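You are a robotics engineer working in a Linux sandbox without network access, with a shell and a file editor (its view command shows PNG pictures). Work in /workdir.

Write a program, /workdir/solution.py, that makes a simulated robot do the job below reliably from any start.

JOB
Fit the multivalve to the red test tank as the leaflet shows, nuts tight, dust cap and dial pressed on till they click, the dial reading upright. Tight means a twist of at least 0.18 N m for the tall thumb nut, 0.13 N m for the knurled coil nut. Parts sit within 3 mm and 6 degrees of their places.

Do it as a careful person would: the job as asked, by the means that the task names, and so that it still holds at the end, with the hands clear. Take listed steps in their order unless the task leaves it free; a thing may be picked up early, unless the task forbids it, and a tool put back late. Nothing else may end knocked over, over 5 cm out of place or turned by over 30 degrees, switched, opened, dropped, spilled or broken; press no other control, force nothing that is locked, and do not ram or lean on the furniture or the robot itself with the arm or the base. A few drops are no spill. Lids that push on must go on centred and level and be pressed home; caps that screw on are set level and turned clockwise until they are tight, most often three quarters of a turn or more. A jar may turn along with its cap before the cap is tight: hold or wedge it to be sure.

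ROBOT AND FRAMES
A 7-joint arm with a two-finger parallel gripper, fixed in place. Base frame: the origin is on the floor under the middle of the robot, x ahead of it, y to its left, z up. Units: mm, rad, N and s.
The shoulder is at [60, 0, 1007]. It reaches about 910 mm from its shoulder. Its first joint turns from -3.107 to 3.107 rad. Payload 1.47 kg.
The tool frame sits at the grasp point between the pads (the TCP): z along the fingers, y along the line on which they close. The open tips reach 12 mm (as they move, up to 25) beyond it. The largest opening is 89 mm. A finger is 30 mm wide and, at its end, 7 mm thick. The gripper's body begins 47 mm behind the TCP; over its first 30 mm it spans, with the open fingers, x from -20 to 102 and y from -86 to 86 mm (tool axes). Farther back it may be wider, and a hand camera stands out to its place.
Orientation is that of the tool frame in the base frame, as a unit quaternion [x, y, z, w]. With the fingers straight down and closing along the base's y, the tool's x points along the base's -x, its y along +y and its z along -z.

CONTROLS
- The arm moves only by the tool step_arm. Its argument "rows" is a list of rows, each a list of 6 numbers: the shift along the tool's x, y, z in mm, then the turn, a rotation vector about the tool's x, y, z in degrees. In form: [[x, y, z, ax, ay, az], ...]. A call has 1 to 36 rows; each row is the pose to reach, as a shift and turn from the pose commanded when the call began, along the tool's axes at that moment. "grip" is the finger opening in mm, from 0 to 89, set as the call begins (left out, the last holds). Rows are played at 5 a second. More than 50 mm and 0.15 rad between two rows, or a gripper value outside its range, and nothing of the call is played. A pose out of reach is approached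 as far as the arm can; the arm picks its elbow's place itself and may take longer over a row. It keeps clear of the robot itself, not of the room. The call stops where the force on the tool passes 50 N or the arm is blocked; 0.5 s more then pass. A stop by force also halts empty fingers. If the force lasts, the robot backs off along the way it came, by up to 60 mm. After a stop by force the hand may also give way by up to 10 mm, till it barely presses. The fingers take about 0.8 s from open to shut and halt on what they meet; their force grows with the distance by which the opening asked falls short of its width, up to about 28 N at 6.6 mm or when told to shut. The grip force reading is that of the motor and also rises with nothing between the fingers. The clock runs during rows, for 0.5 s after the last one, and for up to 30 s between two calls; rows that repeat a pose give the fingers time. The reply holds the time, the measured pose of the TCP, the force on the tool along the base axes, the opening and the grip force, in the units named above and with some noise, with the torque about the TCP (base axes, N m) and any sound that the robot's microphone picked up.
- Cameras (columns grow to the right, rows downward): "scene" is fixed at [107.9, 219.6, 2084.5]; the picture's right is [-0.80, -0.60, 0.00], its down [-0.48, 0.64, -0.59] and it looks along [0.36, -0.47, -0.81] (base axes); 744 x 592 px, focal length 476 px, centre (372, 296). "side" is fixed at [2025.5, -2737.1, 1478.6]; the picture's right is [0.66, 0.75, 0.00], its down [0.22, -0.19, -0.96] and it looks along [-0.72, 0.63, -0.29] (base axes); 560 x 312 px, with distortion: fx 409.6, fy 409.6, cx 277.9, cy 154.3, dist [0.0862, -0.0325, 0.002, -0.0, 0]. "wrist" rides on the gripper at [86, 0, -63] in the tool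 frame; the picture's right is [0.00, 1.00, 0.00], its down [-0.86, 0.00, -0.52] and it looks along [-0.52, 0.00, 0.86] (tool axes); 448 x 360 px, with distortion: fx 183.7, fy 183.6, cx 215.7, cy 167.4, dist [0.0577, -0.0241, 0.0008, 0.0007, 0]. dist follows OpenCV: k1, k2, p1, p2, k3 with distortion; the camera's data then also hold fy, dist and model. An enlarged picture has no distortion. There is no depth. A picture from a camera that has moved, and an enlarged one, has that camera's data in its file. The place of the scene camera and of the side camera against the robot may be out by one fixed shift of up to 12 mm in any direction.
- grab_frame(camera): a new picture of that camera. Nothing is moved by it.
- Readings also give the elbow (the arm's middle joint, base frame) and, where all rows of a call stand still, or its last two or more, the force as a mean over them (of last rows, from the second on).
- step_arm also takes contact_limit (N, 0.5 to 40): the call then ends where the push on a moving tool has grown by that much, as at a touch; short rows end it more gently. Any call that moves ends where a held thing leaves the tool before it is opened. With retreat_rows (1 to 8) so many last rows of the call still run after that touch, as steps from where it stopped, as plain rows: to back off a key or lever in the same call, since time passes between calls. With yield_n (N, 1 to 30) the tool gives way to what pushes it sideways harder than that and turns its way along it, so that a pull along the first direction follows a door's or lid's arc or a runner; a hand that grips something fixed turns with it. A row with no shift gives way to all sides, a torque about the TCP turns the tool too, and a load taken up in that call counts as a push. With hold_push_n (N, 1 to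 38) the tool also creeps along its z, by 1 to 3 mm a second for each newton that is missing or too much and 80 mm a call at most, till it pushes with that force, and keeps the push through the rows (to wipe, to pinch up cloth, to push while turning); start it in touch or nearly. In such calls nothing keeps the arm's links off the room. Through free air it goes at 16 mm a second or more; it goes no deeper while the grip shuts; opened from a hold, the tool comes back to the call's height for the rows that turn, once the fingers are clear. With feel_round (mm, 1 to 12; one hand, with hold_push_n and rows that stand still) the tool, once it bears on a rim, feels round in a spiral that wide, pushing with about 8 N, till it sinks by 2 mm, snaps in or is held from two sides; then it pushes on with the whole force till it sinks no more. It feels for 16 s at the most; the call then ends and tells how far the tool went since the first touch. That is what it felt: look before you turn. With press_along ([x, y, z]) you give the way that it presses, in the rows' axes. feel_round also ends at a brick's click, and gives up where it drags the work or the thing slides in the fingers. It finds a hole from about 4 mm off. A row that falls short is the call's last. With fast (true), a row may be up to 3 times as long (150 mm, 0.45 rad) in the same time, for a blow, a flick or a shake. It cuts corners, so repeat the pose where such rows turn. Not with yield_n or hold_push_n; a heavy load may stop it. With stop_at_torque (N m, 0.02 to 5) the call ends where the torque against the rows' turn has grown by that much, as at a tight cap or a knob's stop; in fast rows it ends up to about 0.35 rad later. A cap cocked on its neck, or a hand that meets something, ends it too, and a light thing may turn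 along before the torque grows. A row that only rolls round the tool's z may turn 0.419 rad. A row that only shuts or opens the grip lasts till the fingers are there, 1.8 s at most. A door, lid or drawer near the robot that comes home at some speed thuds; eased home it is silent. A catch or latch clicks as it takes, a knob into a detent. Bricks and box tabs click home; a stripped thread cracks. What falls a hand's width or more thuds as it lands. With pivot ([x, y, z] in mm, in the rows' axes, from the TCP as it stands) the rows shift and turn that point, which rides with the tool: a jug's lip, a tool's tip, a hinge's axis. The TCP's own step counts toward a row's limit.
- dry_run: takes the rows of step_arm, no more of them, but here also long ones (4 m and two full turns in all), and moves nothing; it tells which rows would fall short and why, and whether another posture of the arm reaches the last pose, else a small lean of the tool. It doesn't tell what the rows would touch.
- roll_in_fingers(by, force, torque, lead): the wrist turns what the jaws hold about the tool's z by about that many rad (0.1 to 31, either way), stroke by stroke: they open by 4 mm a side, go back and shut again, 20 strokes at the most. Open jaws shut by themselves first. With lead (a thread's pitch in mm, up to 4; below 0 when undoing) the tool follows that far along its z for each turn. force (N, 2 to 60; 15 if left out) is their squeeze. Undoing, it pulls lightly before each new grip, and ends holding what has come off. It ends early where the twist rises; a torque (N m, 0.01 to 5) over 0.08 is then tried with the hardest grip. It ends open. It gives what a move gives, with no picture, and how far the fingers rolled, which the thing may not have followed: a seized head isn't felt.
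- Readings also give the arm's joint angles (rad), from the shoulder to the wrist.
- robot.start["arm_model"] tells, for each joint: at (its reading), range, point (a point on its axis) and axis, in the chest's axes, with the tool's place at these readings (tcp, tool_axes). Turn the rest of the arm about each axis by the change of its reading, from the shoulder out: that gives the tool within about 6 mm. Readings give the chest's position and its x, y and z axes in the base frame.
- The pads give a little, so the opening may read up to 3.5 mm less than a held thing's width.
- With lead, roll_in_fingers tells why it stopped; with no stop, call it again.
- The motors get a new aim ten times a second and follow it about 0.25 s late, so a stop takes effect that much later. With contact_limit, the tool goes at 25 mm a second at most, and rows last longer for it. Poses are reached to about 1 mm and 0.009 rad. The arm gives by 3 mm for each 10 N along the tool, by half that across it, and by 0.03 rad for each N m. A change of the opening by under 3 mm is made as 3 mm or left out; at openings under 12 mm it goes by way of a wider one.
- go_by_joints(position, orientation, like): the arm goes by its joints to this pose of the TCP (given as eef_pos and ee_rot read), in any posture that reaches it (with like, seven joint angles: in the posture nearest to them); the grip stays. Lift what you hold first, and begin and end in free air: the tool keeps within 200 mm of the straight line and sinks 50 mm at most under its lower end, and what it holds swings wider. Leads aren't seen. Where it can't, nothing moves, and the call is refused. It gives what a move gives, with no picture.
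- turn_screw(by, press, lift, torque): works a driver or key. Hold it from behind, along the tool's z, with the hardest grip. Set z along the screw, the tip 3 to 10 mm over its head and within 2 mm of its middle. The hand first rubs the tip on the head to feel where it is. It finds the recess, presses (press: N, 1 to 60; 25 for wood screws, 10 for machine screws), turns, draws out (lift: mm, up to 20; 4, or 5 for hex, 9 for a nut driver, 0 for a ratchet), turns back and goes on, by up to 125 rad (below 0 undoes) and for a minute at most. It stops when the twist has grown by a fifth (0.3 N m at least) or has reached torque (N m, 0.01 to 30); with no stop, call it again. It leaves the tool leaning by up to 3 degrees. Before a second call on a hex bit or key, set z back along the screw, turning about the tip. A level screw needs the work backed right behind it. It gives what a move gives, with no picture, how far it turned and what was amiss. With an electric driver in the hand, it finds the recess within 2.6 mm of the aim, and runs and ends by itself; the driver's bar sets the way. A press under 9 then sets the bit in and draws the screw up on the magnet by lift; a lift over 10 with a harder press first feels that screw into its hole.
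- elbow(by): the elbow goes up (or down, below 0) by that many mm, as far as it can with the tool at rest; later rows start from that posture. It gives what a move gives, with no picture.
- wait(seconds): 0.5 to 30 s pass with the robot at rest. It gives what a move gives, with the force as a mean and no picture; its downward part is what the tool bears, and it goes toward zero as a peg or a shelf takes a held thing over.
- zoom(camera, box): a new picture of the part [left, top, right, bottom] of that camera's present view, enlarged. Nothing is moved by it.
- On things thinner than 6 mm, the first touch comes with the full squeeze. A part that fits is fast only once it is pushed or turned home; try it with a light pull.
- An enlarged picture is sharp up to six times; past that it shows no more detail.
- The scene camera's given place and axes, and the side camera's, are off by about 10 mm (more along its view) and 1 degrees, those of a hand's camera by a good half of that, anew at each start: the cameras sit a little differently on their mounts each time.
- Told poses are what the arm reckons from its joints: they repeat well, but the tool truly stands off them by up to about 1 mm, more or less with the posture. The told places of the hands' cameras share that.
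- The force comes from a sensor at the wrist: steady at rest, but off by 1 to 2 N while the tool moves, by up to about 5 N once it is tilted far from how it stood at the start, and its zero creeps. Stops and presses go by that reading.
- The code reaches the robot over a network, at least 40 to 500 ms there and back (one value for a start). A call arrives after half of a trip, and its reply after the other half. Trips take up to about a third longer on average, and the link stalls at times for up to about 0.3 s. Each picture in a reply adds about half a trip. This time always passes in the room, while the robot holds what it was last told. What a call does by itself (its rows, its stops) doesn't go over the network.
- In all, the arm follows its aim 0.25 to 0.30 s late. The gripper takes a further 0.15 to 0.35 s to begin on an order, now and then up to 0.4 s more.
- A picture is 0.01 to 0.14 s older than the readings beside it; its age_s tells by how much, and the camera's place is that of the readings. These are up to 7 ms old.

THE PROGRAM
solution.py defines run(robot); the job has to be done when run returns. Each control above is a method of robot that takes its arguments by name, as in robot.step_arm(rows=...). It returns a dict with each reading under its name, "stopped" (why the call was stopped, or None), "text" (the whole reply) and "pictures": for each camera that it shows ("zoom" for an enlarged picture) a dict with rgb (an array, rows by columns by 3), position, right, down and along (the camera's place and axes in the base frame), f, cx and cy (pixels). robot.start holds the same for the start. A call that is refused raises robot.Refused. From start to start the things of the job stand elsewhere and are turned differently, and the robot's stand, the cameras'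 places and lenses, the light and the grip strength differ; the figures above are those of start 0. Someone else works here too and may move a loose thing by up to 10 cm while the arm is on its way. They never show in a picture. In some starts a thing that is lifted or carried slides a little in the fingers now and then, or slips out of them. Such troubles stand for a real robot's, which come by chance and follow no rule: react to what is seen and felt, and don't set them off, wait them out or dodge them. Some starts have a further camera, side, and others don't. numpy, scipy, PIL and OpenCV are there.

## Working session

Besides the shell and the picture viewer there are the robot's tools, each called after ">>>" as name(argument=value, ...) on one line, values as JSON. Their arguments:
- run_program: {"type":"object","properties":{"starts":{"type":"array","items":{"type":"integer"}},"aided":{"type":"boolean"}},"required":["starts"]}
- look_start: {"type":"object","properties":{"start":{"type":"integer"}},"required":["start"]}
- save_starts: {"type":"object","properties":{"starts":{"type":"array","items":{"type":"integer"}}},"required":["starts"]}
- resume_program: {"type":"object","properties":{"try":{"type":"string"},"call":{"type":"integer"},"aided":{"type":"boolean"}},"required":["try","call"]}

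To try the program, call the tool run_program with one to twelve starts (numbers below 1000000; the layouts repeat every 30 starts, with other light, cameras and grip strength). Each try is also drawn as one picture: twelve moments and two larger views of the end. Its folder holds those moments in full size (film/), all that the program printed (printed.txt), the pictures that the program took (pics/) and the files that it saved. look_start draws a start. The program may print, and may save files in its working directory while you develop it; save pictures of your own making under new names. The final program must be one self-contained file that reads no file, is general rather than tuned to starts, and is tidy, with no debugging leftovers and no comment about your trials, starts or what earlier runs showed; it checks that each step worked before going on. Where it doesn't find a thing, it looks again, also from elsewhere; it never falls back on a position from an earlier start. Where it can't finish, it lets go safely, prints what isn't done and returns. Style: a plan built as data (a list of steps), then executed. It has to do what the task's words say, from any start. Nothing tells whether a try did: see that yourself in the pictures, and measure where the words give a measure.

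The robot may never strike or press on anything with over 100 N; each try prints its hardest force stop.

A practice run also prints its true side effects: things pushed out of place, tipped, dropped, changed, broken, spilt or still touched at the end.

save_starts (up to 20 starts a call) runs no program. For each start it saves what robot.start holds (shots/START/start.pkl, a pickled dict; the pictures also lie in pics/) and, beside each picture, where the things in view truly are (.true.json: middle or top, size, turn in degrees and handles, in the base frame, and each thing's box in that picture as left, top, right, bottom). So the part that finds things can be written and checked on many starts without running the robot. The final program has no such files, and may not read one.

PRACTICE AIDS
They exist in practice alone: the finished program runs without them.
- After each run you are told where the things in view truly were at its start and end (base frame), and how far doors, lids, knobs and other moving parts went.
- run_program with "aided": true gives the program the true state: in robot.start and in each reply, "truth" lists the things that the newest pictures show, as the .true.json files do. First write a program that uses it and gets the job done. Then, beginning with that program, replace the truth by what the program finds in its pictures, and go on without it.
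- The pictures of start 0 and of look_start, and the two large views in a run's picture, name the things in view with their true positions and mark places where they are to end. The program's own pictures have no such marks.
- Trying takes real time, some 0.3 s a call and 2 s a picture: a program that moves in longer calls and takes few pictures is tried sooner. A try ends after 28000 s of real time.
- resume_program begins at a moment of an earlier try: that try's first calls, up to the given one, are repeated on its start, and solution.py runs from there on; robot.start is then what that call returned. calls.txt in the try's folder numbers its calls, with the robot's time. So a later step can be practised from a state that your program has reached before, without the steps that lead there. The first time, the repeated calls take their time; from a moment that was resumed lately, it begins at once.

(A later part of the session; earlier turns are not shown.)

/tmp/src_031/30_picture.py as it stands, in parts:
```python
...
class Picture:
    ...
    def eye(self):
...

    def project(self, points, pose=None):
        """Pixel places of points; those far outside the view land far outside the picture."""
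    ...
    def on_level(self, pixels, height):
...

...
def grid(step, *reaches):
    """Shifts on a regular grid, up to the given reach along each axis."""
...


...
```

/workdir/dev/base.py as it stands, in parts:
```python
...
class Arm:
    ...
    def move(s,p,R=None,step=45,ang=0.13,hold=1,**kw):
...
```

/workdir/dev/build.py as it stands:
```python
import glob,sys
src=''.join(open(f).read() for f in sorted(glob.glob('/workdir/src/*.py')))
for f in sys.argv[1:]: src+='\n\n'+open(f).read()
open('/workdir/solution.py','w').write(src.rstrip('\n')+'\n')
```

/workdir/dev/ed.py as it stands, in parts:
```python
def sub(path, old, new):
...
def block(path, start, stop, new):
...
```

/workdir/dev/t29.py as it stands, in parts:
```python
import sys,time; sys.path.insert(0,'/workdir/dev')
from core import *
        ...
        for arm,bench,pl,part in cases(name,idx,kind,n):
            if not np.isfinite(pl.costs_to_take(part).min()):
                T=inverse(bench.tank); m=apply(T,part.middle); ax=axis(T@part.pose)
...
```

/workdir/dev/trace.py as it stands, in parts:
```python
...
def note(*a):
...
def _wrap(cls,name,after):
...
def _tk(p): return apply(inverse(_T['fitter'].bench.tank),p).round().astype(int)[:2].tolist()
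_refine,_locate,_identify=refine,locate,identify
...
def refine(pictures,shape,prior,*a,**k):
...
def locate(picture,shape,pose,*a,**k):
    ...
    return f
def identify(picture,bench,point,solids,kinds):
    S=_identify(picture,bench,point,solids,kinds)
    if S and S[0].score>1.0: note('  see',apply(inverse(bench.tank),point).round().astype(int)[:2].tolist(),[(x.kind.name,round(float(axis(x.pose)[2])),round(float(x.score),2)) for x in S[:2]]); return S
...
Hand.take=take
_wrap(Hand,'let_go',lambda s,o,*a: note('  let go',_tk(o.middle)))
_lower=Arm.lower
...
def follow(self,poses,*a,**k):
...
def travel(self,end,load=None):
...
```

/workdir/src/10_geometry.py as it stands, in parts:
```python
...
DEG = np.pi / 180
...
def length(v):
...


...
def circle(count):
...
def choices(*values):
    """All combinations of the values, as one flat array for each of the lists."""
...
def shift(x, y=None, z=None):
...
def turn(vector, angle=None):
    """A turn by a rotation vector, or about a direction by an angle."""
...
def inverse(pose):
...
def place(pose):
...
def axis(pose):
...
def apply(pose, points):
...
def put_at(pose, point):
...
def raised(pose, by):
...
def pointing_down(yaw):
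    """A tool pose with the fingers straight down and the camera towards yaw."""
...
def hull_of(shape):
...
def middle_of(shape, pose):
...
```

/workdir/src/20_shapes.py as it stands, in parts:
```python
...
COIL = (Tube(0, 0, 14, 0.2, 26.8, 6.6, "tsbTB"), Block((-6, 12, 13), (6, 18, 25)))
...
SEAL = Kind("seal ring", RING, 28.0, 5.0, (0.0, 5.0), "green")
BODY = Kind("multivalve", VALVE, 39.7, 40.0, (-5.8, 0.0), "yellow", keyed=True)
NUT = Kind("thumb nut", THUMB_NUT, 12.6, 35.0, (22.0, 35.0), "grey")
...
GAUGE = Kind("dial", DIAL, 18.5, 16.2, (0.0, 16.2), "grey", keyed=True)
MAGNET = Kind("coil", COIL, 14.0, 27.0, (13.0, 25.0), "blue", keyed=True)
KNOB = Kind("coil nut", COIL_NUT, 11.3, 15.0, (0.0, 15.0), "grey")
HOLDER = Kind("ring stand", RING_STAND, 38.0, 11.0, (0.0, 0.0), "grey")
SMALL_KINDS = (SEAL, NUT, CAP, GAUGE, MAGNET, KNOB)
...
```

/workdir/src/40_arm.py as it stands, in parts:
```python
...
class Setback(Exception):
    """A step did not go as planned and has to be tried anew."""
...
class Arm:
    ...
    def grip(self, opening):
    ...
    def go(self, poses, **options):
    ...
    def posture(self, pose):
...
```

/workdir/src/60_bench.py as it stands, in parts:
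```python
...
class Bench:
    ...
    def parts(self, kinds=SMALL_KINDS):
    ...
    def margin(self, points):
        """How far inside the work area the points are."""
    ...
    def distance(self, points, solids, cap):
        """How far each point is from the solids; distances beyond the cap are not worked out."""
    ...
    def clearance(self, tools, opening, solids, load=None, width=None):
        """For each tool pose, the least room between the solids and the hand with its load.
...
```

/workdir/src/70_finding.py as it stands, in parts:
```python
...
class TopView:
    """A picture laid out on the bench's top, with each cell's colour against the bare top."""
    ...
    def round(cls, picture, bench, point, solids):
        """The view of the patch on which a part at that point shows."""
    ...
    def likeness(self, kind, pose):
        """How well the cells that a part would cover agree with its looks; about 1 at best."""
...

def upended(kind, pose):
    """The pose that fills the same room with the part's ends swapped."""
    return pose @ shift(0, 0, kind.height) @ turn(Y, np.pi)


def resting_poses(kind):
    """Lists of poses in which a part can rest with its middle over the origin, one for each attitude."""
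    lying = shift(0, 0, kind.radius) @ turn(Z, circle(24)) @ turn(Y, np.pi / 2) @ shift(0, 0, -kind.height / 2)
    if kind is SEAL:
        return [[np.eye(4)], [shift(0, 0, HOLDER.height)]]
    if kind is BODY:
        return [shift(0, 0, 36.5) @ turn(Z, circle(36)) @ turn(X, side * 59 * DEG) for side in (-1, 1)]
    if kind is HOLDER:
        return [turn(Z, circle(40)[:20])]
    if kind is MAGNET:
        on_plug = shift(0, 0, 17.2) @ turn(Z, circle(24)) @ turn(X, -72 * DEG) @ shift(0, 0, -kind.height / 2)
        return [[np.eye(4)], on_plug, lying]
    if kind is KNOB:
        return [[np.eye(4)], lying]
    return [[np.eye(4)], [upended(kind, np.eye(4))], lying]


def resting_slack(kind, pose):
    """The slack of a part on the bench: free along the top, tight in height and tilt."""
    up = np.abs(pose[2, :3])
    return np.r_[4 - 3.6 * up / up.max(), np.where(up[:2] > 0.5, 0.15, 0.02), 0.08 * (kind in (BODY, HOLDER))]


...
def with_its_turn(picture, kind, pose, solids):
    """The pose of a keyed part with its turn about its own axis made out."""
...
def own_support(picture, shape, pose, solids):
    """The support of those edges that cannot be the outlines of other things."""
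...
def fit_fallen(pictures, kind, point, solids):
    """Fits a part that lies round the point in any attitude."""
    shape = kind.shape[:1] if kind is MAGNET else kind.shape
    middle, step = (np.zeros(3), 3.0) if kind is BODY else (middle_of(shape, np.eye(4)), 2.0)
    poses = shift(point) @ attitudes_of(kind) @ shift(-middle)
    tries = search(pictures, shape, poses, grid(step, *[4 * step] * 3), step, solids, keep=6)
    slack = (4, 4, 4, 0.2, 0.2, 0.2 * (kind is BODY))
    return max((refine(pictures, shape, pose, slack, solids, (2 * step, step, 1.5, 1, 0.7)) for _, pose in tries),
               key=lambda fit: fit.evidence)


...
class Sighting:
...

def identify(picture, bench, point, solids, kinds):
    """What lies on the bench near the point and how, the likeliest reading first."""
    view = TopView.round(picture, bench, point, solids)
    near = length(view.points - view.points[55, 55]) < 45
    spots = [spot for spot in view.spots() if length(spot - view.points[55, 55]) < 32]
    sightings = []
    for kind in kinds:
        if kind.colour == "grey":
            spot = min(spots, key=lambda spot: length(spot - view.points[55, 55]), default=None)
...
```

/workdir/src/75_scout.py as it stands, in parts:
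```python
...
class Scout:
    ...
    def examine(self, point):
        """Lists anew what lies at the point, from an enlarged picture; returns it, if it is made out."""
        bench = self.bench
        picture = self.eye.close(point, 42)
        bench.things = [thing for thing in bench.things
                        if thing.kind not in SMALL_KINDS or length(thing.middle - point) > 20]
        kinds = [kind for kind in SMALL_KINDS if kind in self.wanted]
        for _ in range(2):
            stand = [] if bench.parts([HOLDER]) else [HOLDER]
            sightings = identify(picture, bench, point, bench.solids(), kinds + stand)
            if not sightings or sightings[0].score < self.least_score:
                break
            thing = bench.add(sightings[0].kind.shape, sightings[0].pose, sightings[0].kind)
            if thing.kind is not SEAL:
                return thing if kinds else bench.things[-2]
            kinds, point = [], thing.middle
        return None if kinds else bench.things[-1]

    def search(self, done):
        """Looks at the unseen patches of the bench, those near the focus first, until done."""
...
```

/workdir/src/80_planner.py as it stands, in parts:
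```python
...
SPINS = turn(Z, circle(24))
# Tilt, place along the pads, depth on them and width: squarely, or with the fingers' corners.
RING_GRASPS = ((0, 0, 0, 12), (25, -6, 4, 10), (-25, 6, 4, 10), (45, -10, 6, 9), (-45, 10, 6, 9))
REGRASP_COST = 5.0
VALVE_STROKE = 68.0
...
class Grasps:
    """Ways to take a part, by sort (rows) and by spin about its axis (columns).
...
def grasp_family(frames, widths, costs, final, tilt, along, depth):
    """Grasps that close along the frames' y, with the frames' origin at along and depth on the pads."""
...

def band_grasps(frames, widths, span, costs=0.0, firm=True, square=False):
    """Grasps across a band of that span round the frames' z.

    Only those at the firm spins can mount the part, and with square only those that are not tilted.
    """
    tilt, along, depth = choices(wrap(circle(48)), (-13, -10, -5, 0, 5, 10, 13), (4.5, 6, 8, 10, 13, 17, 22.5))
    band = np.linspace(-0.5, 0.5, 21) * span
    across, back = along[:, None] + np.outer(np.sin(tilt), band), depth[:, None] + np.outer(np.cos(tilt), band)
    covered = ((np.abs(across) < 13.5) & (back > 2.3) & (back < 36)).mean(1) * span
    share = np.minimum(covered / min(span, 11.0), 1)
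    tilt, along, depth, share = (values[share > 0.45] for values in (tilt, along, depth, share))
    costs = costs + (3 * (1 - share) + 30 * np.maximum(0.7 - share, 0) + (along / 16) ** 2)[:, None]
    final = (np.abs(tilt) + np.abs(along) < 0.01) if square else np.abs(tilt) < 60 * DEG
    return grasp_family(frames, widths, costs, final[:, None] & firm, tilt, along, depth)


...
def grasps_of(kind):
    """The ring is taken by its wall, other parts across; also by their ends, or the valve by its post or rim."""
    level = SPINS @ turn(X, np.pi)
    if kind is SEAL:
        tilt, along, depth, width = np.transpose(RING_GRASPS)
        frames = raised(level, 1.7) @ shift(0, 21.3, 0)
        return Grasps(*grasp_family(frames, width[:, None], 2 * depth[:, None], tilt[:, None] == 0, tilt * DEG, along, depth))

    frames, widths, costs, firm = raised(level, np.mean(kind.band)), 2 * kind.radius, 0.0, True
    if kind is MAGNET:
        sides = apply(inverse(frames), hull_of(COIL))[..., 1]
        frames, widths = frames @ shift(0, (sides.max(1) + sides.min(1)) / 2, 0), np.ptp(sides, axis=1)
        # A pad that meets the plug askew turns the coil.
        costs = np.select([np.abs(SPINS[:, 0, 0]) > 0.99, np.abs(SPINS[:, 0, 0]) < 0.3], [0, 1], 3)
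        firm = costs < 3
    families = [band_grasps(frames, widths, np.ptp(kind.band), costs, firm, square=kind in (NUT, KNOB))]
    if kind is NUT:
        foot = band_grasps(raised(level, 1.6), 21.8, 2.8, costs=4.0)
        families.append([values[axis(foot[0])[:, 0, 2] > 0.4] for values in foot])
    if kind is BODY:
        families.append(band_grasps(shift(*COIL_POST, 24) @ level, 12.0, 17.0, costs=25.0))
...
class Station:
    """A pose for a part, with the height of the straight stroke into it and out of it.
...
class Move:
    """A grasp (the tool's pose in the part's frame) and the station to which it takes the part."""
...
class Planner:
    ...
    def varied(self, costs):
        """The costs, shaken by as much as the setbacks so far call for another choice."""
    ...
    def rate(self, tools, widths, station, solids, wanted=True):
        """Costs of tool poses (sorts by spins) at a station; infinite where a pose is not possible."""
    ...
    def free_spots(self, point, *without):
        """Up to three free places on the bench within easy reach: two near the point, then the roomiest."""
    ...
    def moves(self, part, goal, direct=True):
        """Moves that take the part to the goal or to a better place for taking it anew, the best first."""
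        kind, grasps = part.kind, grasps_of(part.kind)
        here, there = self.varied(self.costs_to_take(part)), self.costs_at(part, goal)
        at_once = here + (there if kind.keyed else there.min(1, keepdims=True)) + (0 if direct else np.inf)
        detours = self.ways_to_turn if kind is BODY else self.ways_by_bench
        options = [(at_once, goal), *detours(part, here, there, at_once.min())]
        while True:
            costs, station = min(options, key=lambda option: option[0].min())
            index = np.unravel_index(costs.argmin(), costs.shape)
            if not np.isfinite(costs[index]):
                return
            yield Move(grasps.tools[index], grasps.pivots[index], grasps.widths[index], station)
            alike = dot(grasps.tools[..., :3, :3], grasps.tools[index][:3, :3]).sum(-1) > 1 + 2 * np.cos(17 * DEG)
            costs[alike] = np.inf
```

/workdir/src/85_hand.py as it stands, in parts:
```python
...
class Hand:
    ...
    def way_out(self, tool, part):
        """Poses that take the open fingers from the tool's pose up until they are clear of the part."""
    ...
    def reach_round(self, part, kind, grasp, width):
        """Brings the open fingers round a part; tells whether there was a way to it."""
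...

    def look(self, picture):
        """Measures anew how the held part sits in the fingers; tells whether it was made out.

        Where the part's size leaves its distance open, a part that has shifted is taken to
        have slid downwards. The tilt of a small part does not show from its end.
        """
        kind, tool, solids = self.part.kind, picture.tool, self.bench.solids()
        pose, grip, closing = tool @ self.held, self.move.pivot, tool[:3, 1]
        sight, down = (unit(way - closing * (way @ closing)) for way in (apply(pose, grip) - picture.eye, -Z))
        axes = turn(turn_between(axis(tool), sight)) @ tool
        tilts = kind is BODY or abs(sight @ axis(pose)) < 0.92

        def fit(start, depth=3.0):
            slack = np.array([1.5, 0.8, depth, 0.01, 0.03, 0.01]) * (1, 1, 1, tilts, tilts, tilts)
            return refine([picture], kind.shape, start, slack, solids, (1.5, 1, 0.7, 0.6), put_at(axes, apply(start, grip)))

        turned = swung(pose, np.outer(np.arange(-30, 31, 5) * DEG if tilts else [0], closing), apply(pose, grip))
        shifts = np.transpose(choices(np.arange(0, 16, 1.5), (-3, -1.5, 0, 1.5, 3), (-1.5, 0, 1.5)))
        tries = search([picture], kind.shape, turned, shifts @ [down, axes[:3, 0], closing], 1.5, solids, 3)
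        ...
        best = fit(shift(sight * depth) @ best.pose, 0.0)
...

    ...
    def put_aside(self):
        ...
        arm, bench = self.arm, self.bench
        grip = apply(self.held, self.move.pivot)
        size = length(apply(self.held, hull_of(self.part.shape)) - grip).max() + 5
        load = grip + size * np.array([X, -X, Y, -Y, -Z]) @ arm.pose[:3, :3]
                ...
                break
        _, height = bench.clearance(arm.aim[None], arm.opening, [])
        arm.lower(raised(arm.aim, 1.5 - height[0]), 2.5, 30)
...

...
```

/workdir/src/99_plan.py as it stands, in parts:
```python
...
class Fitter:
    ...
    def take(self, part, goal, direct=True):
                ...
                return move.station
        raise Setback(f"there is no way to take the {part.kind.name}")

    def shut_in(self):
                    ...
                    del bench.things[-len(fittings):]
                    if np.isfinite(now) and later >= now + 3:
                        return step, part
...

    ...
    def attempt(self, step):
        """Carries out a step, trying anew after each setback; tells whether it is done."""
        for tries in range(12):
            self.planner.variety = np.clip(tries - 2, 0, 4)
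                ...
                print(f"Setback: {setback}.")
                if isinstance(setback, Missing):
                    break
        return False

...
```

View /tmp/a.png

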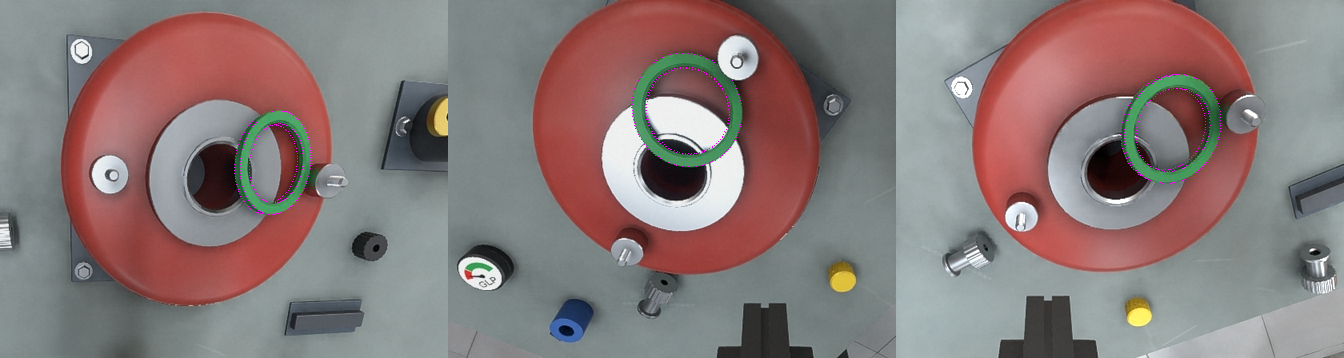

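```bash
cd /workdir && cat > /tmp/e.py <<'E'
import sys; sys.path.insert(0,'/workdir/dev')
from ed import *
# ring grasps
block('src/80_planner.py','# Tilt, place along the pads','REGRASP_COST','''# Tilt, place along the pads, depth on them, width and cost: squarely, or with the fingers' corners.
RING_GRASPS = ((0, 0, 0, 12, 0), *((side * tilt, -side * along, *rest) for side in (1, -1) for tilt, along, *rest in
                                   ((25, 6, 4, 10, 8), (45, 10, 6, 9, 12), (15, 11, 0, 9, 14), (30, 12, -0.5, 8, 18))))
''')
block('src/80_planner.py','        tilt, along, depth, width = np.transpose(RING_GRASPS)','\n    frames, widths, costs, firm','''        tilt, along, depth, width, cost = np.transpose(RING_GRASPS)
        frames = raised(level, 1.7) @ shift(0, 21.3, 0)
        return Grasps(*grasp_family(frames, width[:, None], cost[:, None], tilt[:, None] == 0, tilt * DEG, along, depth))
''')
block('src/80_planner.py','        sides = apply(inverse(frames), hull_of(COIL))','        # A pad that meets','''        frames, widths = centred(frames, hull_of(COIL))
''')
sub('src/80_planner.py','''def band_grasps(''','''def centred(frames, points):
    """The frames, each moved along its y to the middle of the points, and the points' widths that way."""
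    sides = apply(inverse(frames), points)[..., 1]
    return frames @ shift(0, (sides.max(1) + sides.min(1)) / 2, 0), np.ptp(sides, axis=1)


def band_grasps(''')
open('/workdir/src/80_planner.py','a').write('''XXX''')
sub('src/80_planner.py','''            costs[alike] = np.inf


XXX''','''            costs[alike] = np.inf

    def drags(self, part):
        """Moves that pinch a cramped part, however it lies, and pull it along the bench into the open."""
        bench, solids, hull = self.bench, self.bench.solids(part), apply(part.pose, hull_of(part.shape))
        frames, widths = centred(shift(part.middle) @ pointing_down(circle(24)), hull)
        tilt, along, depth = choices(np.arange(-45, 46, 15) * DEG, (-13, -9, -5, 0, 5, 9, 13), (0, 4))
        tools, _, widths, _, _ = grasp_family(frames, widths, 0.0, False, tilt, along, depth)
        costs = self.varied(self.rate(tools, widths, Station(part.pose), solids) + ((along / 6) ** 2 - depth / 2)[:, None])
        ways = 45 * turn(Z, circle(16))[:, :3, 0]
        gains = np.array([min(bench.distance(hull + way, solids, 60).min(), bench.margin(hull + way).min()) for way in ways])
        for index in np.argsort(costs, axis=None)[:np.isfinite(costs).sum()][:30]:
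            tool, width = tools.reshape(-1, 4, 4)[index], widths.flat[index]
            for way in ways[np.argsort(-gains)][:(gains > 12).sum()]:
                path = shift(np.outer(np.linspace(0, 1, 8), way)) @ tool
                room, _ = bench.clearance(path, width + 6, solids, apply(inverse(tool), hull))
                if room.min() > min(room[0], 2) - 1 and np.isfinite(self.arm.posture(raised(path, 28)).strain).all():
                    yield Move(inverse(part.pose) @ tool, np.zeros(3), width, Station(shift(way) @ part.pose))
                    break


''')
sub('src/85_hand.py','''    def look(self, picture):''','''    def drag(self, part, move):
        """Pinches a part and pulls it along the bench to the move's station; tells whether there was a way to it."""
        arm = self.arm
        if not self.reach_round(part, part.kind, move.grasp, move.width):
            return False
        start, opening = arm.aim, arm.opening
        arm.grip(0)
        with suppress(Dropped):
            arm.follow([shift(place(move.station.pose) - place(part.pose) + Z) @ start], 5, contact_limit=8)
        arm.step([arm.aim] * 2, grip=opening)
        part.pose = shift((place(arm.aim) - place(start)) * (1, 1, 0)) @ part.pose
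        arm.go(self.way_out(arm.aim, part), stride=12)
        return True

    def look(self, picture):''')
block('src/85_hand.py','        grip = apply(self.held, self.move.pivot)\n        size','        _, height = bench.clearance(arm.aim','''        grip, hull = apply(self.held, self.move.pivot), apply(self.held, hull_of(self.part.shape))
        size = length(hull - grip).max() + 5
        ball = grip + size * np.array([X, -X, Y, -Y, -Z]) @ arm.pose[:3, :3]
        turned = turn(Z, np.array([0, 1, -1, 2, -2, 3, -3, 4]) * 45 * DEG) @ put_at(arm.aim, np.zeros(3)) @ shift(-grip)
        tools = [tool for spot in self.planner.free_spots(place(arm.pose))[::-1] for tool in shift(spot) @ turned]
        for load, tool in ((load, tool) for load in (ball, hull) for tool in tools):
            room, _ = bench.clearance(raised(tool, 10)[None], min(arm.opening + 16, 89), bench.solids())
            if room[0] > 0 and np.isfinite(arm.posture(tool).strain) and bench.travel(raised(tool, size + 8), load):
                break
''')
sub('src/99_plan.py','''        raise Setback(f"there is no way to take the {part.kind.name}")
''','''        if any(self.hand.drag(part, move) for move in islice(self.planner.drags(part), 6)):
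            raise Setback(f"the {part.kind.name} had to be pulled into the open")
        raise Setback(f"there is no way to take the {part.kind.name}")
''')
sub('src/99_plan.py','''                    if np.isfinite(now) and later >= now + 3:''','''                    if later >= now + 3 and (np.isfinite(now) or any(self.planner.drags(part))):''')
sub('src/80_planner.py','''        bench, solids, hull = self.bench, self.bench.solids(part), apply''','''        if part.kind in (SEAL, BODY) or part.middle[2] > self.bench.level + 30:
            return
        bench, solids, hull = self.bench, self.bench.solids(part), apply''')
block('src/99_plan.py','        for tries in range(12):','            try:','''        failures = 0
        for tries in range(30):
            self.planner.variety = np.clip(failures - 2, 0, 4)
''')
sub('src/99_plan.py','''                if isinstance(setback, Missing):
                    break
''','''                failures += not isinstance(setback, Dropped)
                if isinstance(setback, Missing) or failures > 15:
                    break
''')
# finding
block('src/70_finding.py','def resting_poses(kind):','def resting_slack','''def resting_poses(kind):
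    """Lists of poses in which a part can rest with its middle over the origin, one for each attitude."""
    def toppled(about, degrees):
        poses = turn(Z, circle(24)) @ turn(about, degrees * DEG) @ shift(0, 0, -kind.height / 2)
        return raised(poses, -apply(poses[0], hull_of(kind.shape))[:, 2].min())

    if kind is SEAL:
        return [[np.eye(4)], [shift(0, 0, HOLDER.height)]]
    if kind is BODY:
        return [shift(0, 0, 36.5) @ turn(Z, circle(36)) @ turn(X, side * 59 * DEG) for side in (-1, 1)]
    if kind is HOLDER:
        return [turn(Z, circle(40)[:20])]
    # The coil can lean on its plug and the thumb nut on its foot; the coil and its nut look alike from both ends.
    leaning = {MAGNET: [toppled(-X, 72)], NUT: [toppled(Y, 84.5)]}.get(kind, [])
    on_head = [] if kind in (MAGNET, KNOB) else [[upended(kind, np.eye(4))]]
    return [[np.eye(4)], *on_head, *leaning, toppled(Y, 90)]


''')
block('src/70_finding.py','def identify(',None,'''def sighting_of(view, kind, fit, solids):
    """Rates the reading that a part of the kind lies as fitted."""
    pose = with_its_turn(view.picture, kind, fit.pose, solids)
    score = (view.likeness(kind, pose) + fit.quality + 0.4 * np.tanh(fit.evidence / 50)
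             - 2 * max(0.5 - own_support(view.picture, outline_of(kind), pose, solids), 0))
    if kind in (GAUGE, KNOB) and abs(axis(pose)[2]) < 0.5:
        # On their sides these show nothing telling but their outlines.
        score += np.clip(2.5 * (fit.quality - 0.68), -0.3, 0.3)
    return Sighting(kind, pose, score)


def identify(picture, bench, point, solids, kinds, earlier=()):
    """What lies on the bench near the point and how, the likeliest reading first. Earlier readings are tried too."""
    view, fixed = TopView.round(picture, bench, point, solids), bench.solids(*bench.parts())
    centre, sightings = view.points[55, 55], []

    def settled(kind, pose):
        return locate(picture, outline_of(kind), pose, grid(0.75, 4.5, 4.5, 0), resting_slack(kind, pose), solids)

    def has_room(kind, pose):
        return kind in (SEAL, HOLDER) or bench.distance(apply(pose, hull_of(outline_of(kind))), fixed, 1).min() > -4.5

    spots = [spot for spot in view.spots() if length(spot - centre) < 32]
    for kind in kinds:
        if kind.colour == "grey":
            spot = min(spots, key=lambda spot: length(spot - centre), default=None)
        else:
            cells = view.points[view.colours[kind.colour] & (length(view.points - centre) < 45)]
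            spot = cells.mean(0) if len(cells) > (300 if kind is SEAL else 120) else None
        shape, step = outline_of(kind), 2.5 if kind is HOLDER else 1.5
        reach = step * (9 if kind.colour == "grey" else 6)
        for poses in resting_poses(kind) if spot is not None else ():
            middle = picture.on_level(picture.project(spot), bench.level + middle_of(shape, poses[0])[2])[0]
            poses = shift(middle[0], middle[1], bench.level) @ np.array(poses)
            tries = search([picture], shape, poses, grid(step, reach, reach, 0), step, solids, keep=len(poses))
            fits = [refine([picture], shape, pose, resting_slack(kind, pose), solids, (1.2 * step, 1.2, 0.8, 0.6))
                    for pose in islice((pose for _, pose in tries if has_room(kind, pose)), 3)]
            if fits:
                fit = max(fits, key=lambda fit: fit.evidence)
                fit = settled(kind, fit.pose) if kind.colour == "grey" and fit.quality > 0.25 else fit
                sightings.append(sighting_of(view, kind, fit, solids))
    for part in earlier:
        if part.kind in kinds and part.kind.colour == "grey" and part.middle[2] < bench.level + 25:
            sightings.append(sighting_of(view, part.kind, settled(part.kind, part.pose), solids))
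    return sorted(sightings, key=lambda sighting: -sighting.score)


''')
sub('src/70_finding.py','''def upended(kind, pose):''','''def outline_of(kind):
    """The part's shape without what tells its turn about its own axis."""
    return kind.shape[:1] if kind is MAGNET else kind.shape


def upended(kind, pose):''')
sub('src/70_finding.py','''    shape = kind.shape[:1] if kind is MAGNET else kind.shape
    middle, step''','''    shape = outline_of(kind)
    middle, step''')
sub('src/75_scout.py','''        bench.things = [thing for thing in bench.things
                        if thing.kind not in SMALL_KINDS or length(thing.middle - point) > 20]
''','''        earlier = [part for part in bench.parts() if length(part.middle - point) < 20]
        bench.things = [thing for thing in bench.things if thing not in earlier]
''')
sub('src/75_scout.py','kinds + stand)','kinds + stand, earlier)')
sub('dev/trace.py','''def identify(picture,bench,point,solids,kinds):
    S=_identify(picture,bench,point,solids,kinds)''','''def identify(picture,bench,point,solids,kinds,*a):
    S=_identify(picture,bench,point,solids,kinds,*a)''')
sub('dev/trace.py','''_wrap(Hand,'let_go',''','''_wrap(Hand,'drag',lambda s,o,p,m: note('  drag',o,p.kind.name,_tk(p.middle),_tk(place(m.station.pose)),'w%.0f'%m.width))
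_wrap(Hand,'let_go',''')
E
python3 /tmp/e.py && sed -i 's/            if not np.isfinite(pl.costs_to_take(part).min()):/            if not np.isfinite(pl.costs_to_take(part).min()) and not any(pl.drags(part)):/' dev/t29.py && export OMP_NUM_THREADS=1 OPENBLAS_NUM_THREADS=1; time (python3 dev/t29.py 042_start120 042_start122 & python3 dev/t29.py 042_start133 042_start136; wait) | cut -c1-220
```

```text
042_start120 thumb nut 6 / 30 (77,99 r141) (-50,92 r118) (61,98 r87) (-94,24 r89) (-10,168 up) (38,98 r126)
042_start120 dust cap 8 / 30 (92,38 r82) (95,3 r167) (98,-2 r121) (93,46 r18) (-20,93 r17) (22,96 r46) (95,-21 r32) (-47,162 r61)
042_start120 dial 9 / 30 (19,167 r113) (-61,157 r113) (29,93 r167) (105,11 r111) (103,0 r89) (86,89 r104) (103,22 r72) (-27,166 r140) (100,29 r121)
042_start120 coil 18 / 30 (97,-26 r75) (104,13 r127) (-9,170 r138) (-39,162 r106) (103,21 r116) (66,96 r160) (105,12 r126) (95,64 r34) (-86,143 r148) (-91,144 r77) (92,51 r134) (92,84 r47) (104,16 r68) (100,-21 r57) (-97
042_start120 coil nut 13 / 30 (92,31 r26) (77,91 r34) (92,51 r106) (-34,165 up) (91,-55 r106) (46,90 r167) (96,22 r118) (92,31 up) (93,-48 up) (57,91 r132) (84,82 r75) (92,-33 r100) (32,93 up)
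042_start122 thumb nut 4 / 30 (99,72 r66) (100,65 r101) (64,97 r153) (62,95 r26)
042_start122 dust cap 7 / 30 (33,-93 up) (98,12 r52) (98,12 r142) (-36,89 r158) (97,15 r69) (85,91 up) (96,-20 r107)
042_start122 dial 4 / 30 (92,62 r48) (94,45 r94) (94,43 r35) (28,102 r105)
042_start122 coil 5 / 30 (99,72 r174) (26,103 r135) (30,100 r27) (91,78 r49) (60,98 r88)
042_start122 coil nut 9 / 30 (92,53 r60) (95,21 r102) (95,27 r121) (91,46 r77) (76,90 r154) (39,91 r173) (92,44 r19) (96,-16 r84) (70,93 up)
042_start133 thumb nut 0 / 30
042_start133 dust cap 2 / 30 (92,38 r82) (93,46 r18)
042_start133 dial 0 / 30
042_start133 coil 0 / 30
042_start133 coil nut 2 / 30 (92,31 r26) (92,31 up)
042_start136 thumb nut 3 / 30 (-24,103 r31) (-7,106 r146) (19,105 r139)
042_start136 dust cap 4 / 30 (-23,96 r58) (33,-93 up) (-36,89 r158) (-3,98 r121)
042_start136 dial 5 / 30 (24,-100 r43) (-32,98 r41) (28,102 r105) (19,98 r153) (12,-101 r142)
042_start136 coil 3 / 30 (26,103 r135) (30,100 r27) (5,98 r176)
042_start136 coil nut 3 / 30 (95,27 r121) (91,46 r77) (39,91 r173)
real	6m2.755s
user	7m45.147s
sys	0m20.947s
```

```bash
cd /workdir && ls && wc -l src/*.py && python3 dev/build.py dev/rec.py dev/trace.py && wc -l solution.py
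```

```text
dev
pics
runs
shots
solution.py
src
start0
   258 src/10_geometry.py
   126 src/20_shapes.py
   247 src/30_picture.py
   230 src/40_arm.py
   142 src/50_eye.py
   151 src/60_bench.py
   285 src/70_finding.py
   220 src/75_scout.py
   262 src/80_planner.py
   205 src/85_hand.py
   374 src/99_plan.py
  2500 total
2652 solution.py
```

```bash
cd /workdir && cat src/99_plan.py
```

```text
# ---------------------------------------------------------------- the plan

@dataclass(frozen=True)
class Step:
    """One step of the leaflet.

    seat is the part's place in the valve's frame. entry is the height over the seat at which the part
    first meets what it goes on, rest the height at which it stays until it is pressed or screwed home.
    A part that comes down to within play of its rest has gone on.
    """
    name: str
    kind: Kind
    seat: tuple
    entry: float
    rest: float
    play: float = 0.0
    click: bool = False
    twist: float = 0.0


PLAN = (
    Step("seal ring round the collar", SEAL, (0, 0, -VALVE_SEAT), entry=4.0, rest=3.0, play=10.0),
    Step("multivalve on the studs", BODY, (0, 0, 0), entry=54.0, rest=0.0, play=4.0),
    Step("first thumb nut tight", NUT, (STUDS[0], 0, 0), entry=7.0, rest=5.3, twist=0.18),
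    Step("second thumb nut tight", NUT, (STUDS[1], 0, 0), entry=7.0, rest=5.3, twist=0.18),
    Step("dust cap clicked on", CAP, (*FILLER, 11.0), entry=9.5, rest=1.2, play=3.0, click=True),
    Step("dial clicked on upright", GAUGE, (*DIAL_BOSS, 14.8), entry=5.6, rest=1.2, play=2.2, click=True),
    Step("coil on its post", MAGNET, (*COIL_POST, 6.5), entry=33.5, rest=0.4, play=6.0),
    Step("coil nut tight", KNOB, (*COIL_POST, 33.5), entry=6.5, rest=5.5, twist=0.13),
)


def station_of(step, seat):
    if step.twist:
        return Station(seat, step.entry + 3, final=True, threaded=True)
    return Station(raised(seat, step.rest), step.entry + 10 - step.rest, final=True)


class Fitter:
    """Carries out the steps of the plan and checks each of them."""

    def __init__(self, robot):
        self.arm = arm = Arm(robot)
        self.eye = eye = Eye(robot, arm)
        self.bench = bench = Bench(arm, find_tank(arm, eye))
        self.scout = Scout(arm, eye, bench, [step.kind for step in PLAN])
        self.planner = Planner(arm, bench)
        self.hand = Hand(arm, eye, bench, self.planner)
        self.base = bench.things[0]
        self.mounted = {}
        self.run_down = set()
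        self.stray = None
        self.clearings = iter(range(7))
        self.mishaps = (Setback, ValueError, robot.Refused)
        self.scout.overview()

    def valve_on(self, pose):
        """The valve's frame for a pose of the base, which is the tank until the valve is on."""
        return pose if self.base.shape is VALVE else raised(pose, VALVE_SEAT)

    def seat_of(self, step):
        return self.valve_on(self.base.pose) @ shift(step.seat)

    def sight_seat(self, step, picture, part, pose):
        """The step's seat as the picture shows it, with the step's part at the given pose."""
        base = self.base
        others = self.bench.solids(base, part) + [(part.shape, pose)]
        fit = refine([picture], base.shape, base.pose, (1.5, 1.5, 0.7, 0.005, 0.005, 0.01), others, (2, 1.2, 0.8, 0.6))
        return self.valve_on(fit.pose if fit.quality > 0.3 else base.pose) @ shift(step.seat)

    def seat_picture(self, step, height):
        point = place(self.seat_of(step)) + Z * (height + step.kind.height) / 2
        return self.eye.close(point + 0.2 * (place(self.base.pose) - point), 100 if step.kind is BODY else 55)

    def take(self, part, goal, direct=True):
        """Takes the part in the best way there is; returns the station that the grasp is meant for."""
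        for move in islice(self.planner.moves(part, goal, direct), 10):
            if self.hand.take(part, move):
                return move.station
        if any(self.hand.drag(part, move) for move in islice(self.planner.drags(part), 6)):
            raise Setback(f"the {part.kind.name} had to be pulled into the open")
        raise Setback(f"there is no way to take the {part.kind.name}")

    def shut_in(self):
        """A step and its part, if the valve and its fittings would leave too little room to take that."""
        bench = self.bench
        for index, step in list(enumerate(PLAN))[2:]:
            fittings = [Thing(earlier.kind.shape, self.seat_of(earlier)) for earlier in PLAN[1:index]]
            for part in bench.parts([step.kind]):
                if length(part.middle - place(bench.tank)) < 180:
                    now = self.planner.costs_to_take(part).min()
                    bench.things += fittings
                    later = self.planner.costs_to_take(part).min()
                    del bench.things[-len(fittings):]
                    if later >= now + 3 and (np.isfinite(now) or any(self.planner.drags(part))):
                        return step, part
        return None, None

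    def lay_out(self):
        """Finds all parts, and moves those away from the tank that would be shut in."""
        for _ in self.clearings:
            self.arm.grip(0)
            self.scout.search(lambda: not self.scout.missing())
            step, part = self.shut_in()
            if part is None:
                return
            if part := self.scout.inspect(part):
                self.hand.set_down(self.take(part, station_of(step, self.seat_of(step)), direct=False))

    def fetch(self, step):
        """Gets the step's part into a grasp that can mount it, setting it down on the way if need be."""
        goal = station_of(step, self.seat_of(step))
        part, self.stray = self.stray or self.scout.find(step.kind), None
        for _ in range(5):
            # Which way up a small part lies on the tank is not sure, so it is first put on the bench.
            sure = step.kind in (SEAL, BODY) or part.middle[2] < self.bench.level + 40
            station = self.take(part, goal, direct=sure)
            if station is goal:
                return
            part = self.hand.set_down(station)
            if step.kind.keyed or not sure:
                part = self.scout.find(step.kind)
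        raise Setback(f"the {step.kind.name} could not be brought into a good grasp")

    def line_up(self, step, spin, height):
        """Corrects the held part's place over its seat by eye; returns the seat."""
        arm, hand = self.arm, self.hand
        for _ in range(3):
            picture = self.seat_picture(step, height)
            if not hand.look(picture) or (step.twist and between(axis(hand.held), -Z) > 5 * DEG):
                raise Setback(f"the {step.kind.name} has turned in the fingers")
            seat = self.sight_seat(step, picture, hand.part, hand.part_pose)
            tool = hand.tool_for(raised(seat @ spin, height))
            miss = gap(arm.pose, tool)
            arm.go([tool])
            if length(miss[:3]) < 3 and length(miss[3:]) < 3 * DEG:
                break
        return seat

    def thread_holds(self, zero):
        """Gives the held nut a first turn, then tries it with a light pull."""
        arm, nut = self.arm, self.hand.part_pose
        arm.step(swung(arm.aim, np.outer(np.linspace(0.1, 0.5, 5), -axis(nut)), place(nut)), loaded=True)
        arm.step([raised(arm.pose, 4)] * 3, loaded=True)
        pull = zero[2] - arm.force[2]
        arm.step([raised(arm.aim, -3.5)] * 2, loaded=True)
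        return pull > 2.5

    def goes_on(self, step, seat):
        """Lowers the held part onto the seat, feeling round if need be; tells whether it has gone on."""
        arm, hand, zero = self.arm, self.hand, self.arm.force

        def above_rest():
            return (place(hand.part_pose) - place(seat))[2] - step.rest

        arm.lower(raised(arm.aim, step.rest - step.entry - 10), 3.0, 13)
        if self.thread_holds(zero) if step.twist else above_rest() < step.play:
            return True
        sunk = hand.feel_in()
        if self.thread_holds(zero) if step.twist else above_rest() < step.play + 2 * sunk:
            return True
        arm.follow([hand.tool_for(raised(hand.part_pose, step.entry + 10 - step.rest - above_rest()))], 5, contact_limit=6)
        return above_rest() + step.rest < step.entry + 4

    def mount(self, step):
        """Puts the held part on its seat and lets it go."""
        arm, hand, part = self.arm, self.hand, self.hand.part
        station, hover = station_of(step, self.seat_of(step)), step.entry + 10
        arm.sounds.clear()
        for _ in range(3):
            spin = hand.carry(station, hover - (place(station.pose) - place(self.seat_of(step)))[2])
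            seat = self.line_up(step, spin, hover)
            tool = hand.tool_for(raised(seat @ spin, step.entry + 3))
            arm.go([tool], stride=5)
            arm.trim(tool)
            with suppress(Dropped):
                if not self.goes_on(step, seat):
                    continue
            part.kind, self.mounted[step] = None, part
            self.scout.wanted.remove(step.kind)
            hand.let_go(raised(self.seat_of(step), step.rest))
            return
        raise Setback(f"the {step.kind.name} does not go on")

    def fault(self, step, highest, spin):
        """Looks whether the step's part sits on its seat, or over it by up to a height, turned by at most spin.

        Returns None if it does, else the best fit of how it lies.
        """
        kind, part, best = step.kind, self.mounted[step], None
        for side in (None, 0.0, 2.1, -2.1):
            seat = self.seat_of(step)
            if side is not None and not self.scout.visit(place(seat) + 10 * Z, 60, 170, 30 * DEG, side, without=[part]):
                continue
            picture = self.seat_picture(step, highest)
            seat = self.sight_seat(step, picture, part, raised(seat, highest))
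            fit = locate(picture, kind.shape, raised(seat, highest / 2), grid(0.75, 3, 3, 1.5 + highest / 2),
                         (2, 2, 1.5, 0.04, 0.04, 0.05 * (kind in (BODY, MAGNET))), self.bench.solids(part))
            pose = dial_turned(picture, fit.pose, 180) if kind is GAUGE else fit.pose
            if kind is MAGNET:
                plug = plug_fit([picture], [pose], self.bench.solids(part))
                pose, fit.quality = plug.pose, fit.quality * (plug.evidence > 5)
            # The distance shows only through the part's size, which is known to a third of a mm.
            doubts = np.linspace(-0.33, 0.33, 23)
            offsets = gap(seat, shift(np.outer(doubts, place(pose) - picture.eye) / kind.radius) @ pose)
            misses = length(offsets[:, :3] - np.outer(np.clip(offsets[:, 2], 0, highest), Z))
            k = (misses + 2 * np.abs(doubts)).argmin()
            fit.pose = nudged(self.seat_of(step), offsets[k])
            straight = length(offsets[k, 3:5]) < 4 * DEG and abs(offsets[k, 5]) < spin
            if fit.quality > 0.45 and misses[k] < 2 + highest / 5 and straight:
                part.pose = fit.pose
                return None
            best = fit if best is None or fit.quality > best.quality else best
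        return best

    def check(self, step, highest):
        """Makes sure that the step's part sits right; one that does not counts as loose again."""
        fit = self.fault(step, highest, (5 if step.click and not highest else 3.2) * DEG)
        if fit is None:
            return
        part = self.mounted.pop(step)
        self.run_down.discard(step)
        self.scout.wanted.append(step.kind)
        part.kind, part.pose = step.kind, fit.pose
        if fit.quality > 0.45:
            self.stray = part
        else:
            self.bench.things.remove(part)
            self.scout.forget(part.middle)
        raise Setback(f"the {step.kind.name} does not sit right")

    def press(self, step):
        """Presses the part with the shut fingertips until it clicks."""
        arm, bench, part = self.arm, self.bench, self.mounted[step]
        top = shift(apply(part.pose, (0, 0, step.kind.height)))
        tools = arm.leaning(top @ pointing_down(circle(24)) @ shift(0, 0, 10 - tip_reach(0) - 20), (0, 0, 34), EASY_STRETCH)
        costs = self.planner.rate(raised(tools, -10)[None], 0.0, Station(top, 10), bench.solids(part))[0]
        costs += 0.3 * length(gap(arm.aim, tools)[:, 3:])
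        arm.grip(0)
        tool = next((tools[k] for k in np.argsort(costs)[:6] if np.isfinite(costs[k]) and bench.travel(tools[k])), None)
        if tool is None:
            raise Setback(f"there is no way to press the {step.kind.name}")
        arm.trim(tool)
        zero = arm.force
        arm.lower(raised(arm.aim, -14), 3.0, 8)
        for _ in range(14):
            load = arm.force[2] - zero[2]
            if arm.heard("snap", "click") or load > 40:
                break
            arm.push(min(load + 11, 46), zero)
        arm.step([raised(arm.pose, 0.3)] * 2, loaded=True)
        arm.go(self.hand.way_out(raised(arm.aim, 5), part))
        if not arm.heard("snap", "click"):
            raise Setback(f"the {step.kind.name} did not click")

    def screw(self, step):
        """Runs the nut down its thread, then twists it until the wrist measures more than is asked."""
        arm, kind, part = self.arm, step.kind, self.mounted[step]
        grasps, station = grasps_of(kind), station_of(step, self.seat_of(step))
        tools = station.pose @ grasps.tools
        costs = grasps.costs + self.planner.rate(tools, grasps.widths, station, self.bench.solids(part), grasps.final)
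        costs += 0.5 * length(gap(arm.aim, tools.reshape(-1, 4, 4))[:, 3:]).reshape(costs.shape)
        part.pose = raised(station.pose, 0.0 if step in self.run_down else step.rest)
        for k in np.argsort(costs, axis=None)[:8]:
            grasp = inverse(station.pose) @ self.planner.within_reach(tools.reshape(-1, 4, 4)[k][None], station)[0]
            # The fingertips have to stay off what lies under the nut, or they would turn it along.
            grasp = raised(grasp, max(5 - apply(grasp, Z * tip_reach(2 * kind.radius))[2], 0))
            if np.isfinite(costs.flat[k]) and self.hand.reach_round(part, kind, grasp, 2 * kind.radius):
                break
        else:
            raise Setback(f"there is no way to turn the {kind.name}")
        arm.trim(part.pose @ grasp)
        twist = 0.0
        for _ in range(4):
            if arm.call("roll_in_fingers", by=20.0, force=15, torque=round(1.4 * step.twist, 3), lead=1.0):
                part.pose = station.pose
                self.run_down.add(step)
                twist = self.twist_home(1.2 * step.twist)
                if twist > 1.2 * step.twist:
                    break
        arm.go(self.hand.way_out(arm.aim, part), stride=12)
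        if twist <= 1.2 * step.twist:
            raise Setback(f"the {kind.name} is not tight")

    def twist_home(self, wanted):
        """Turns the nut between the fingers in small steps up to a twist; returns the twist reached."""
        arm = self.arm
        opening, zero, twist = arm.opening, arm.torque, 0.0
        arm.step([arm.aim] * 2, grip=0.0, loaded=True)
        for _ in range(6):
            if twist <= wanted:
                arm.step([arm.aim @ turn(Z * 0.03)] * 3, loaded=True)
                twist = (zero - arm.torque) @ axis(arm.pose)
        arm.step([arm.aim] * 2, grip=opening, loaded=True)
        return twist

    def carry_out(self, step):
        if step not in self.mounted:
            if step is PLAN[0]:
                self.lay_out()
            self.fetch(step)
            self.mount(step)
        if step.click or step.twist:
            self.check(step, step.rest)
        if step.click:
            self.press(step)
        if step.twist:
            self.screw(step)
        self.check(step, 0.0)
        if step.kind is BODY:
            self.base = self.mounted[step]

    def recover(self):
        """Sets down what is still held, and brings the hand up."""
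        arm, hand, part = self.arm, self.hand, self.hand.part
        if part:
            for _ in range(2):
                if part.kind is BODY and hand.holds():
                    with suppress(Setback):
                        hand.set_down(Station(part.pose, VALVE_STROKE))
                        return
            if hand.holds():
                hand.put_aside()
            hand.part = None
            self.scout.forget(place(arm.pose))
        arm.follow(arm.leaning(raised(arm.aim, np.arange(8.0, 49, 8)), (0, 0, 20), FULL_STRETCH - 2))

    def attempt(self, step):
        """Carries out a step, trying anew after each setback; tells whether it is done."""
        failures = 0
        for tries in range(30):
            self.planner.variety = np.clip(failures - 2, 0, 4)
            try:
                if tries:
                    self.recover()
                self.carry_out(step)
                print(f"Done: {step.name}.")
                return True
            except self.mishaps as setback:
                print(f"Setback: {setback}.")
                failures += not isinstance(setback, Dropped)
                if isinstance(setback, Missing) or failures > 15:
                    break
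        return False

    def review(self):
        """Looks once more at the fittings that later steps could have turned."""
        for step in PLAN[2:]:
            with suppress(*self.mishaps):
                if step.kind.keyed and self.fault(step, 0.0, 5 * DEG):
                    print(f"Not done: the {step.kind.name} no longer sits right.")

    def stand_clear(self):
        """Lets go of what is held and takes the hand away from the work."""
        for _ in range(3):
            with suppress(*self.mishaps):
                self.recover()
                self.scout.visit(place(self.bench.tank), 100, 300)
                return


def run(robot):
    try:
        fitter = Fitter(robot)
    except (Setback, ValueError, robot.Refused) as setback:
        print(f"Nothing is done: {setback}.")
        return
    for index, step in enumerate(PLAN):
        if not fitter.attempt(step):
            print("Not done:", ", ".join(step.name for step in PLAN[index:]))
            break
    else:
        fitter.review()
    fitter.stand_clear()
```

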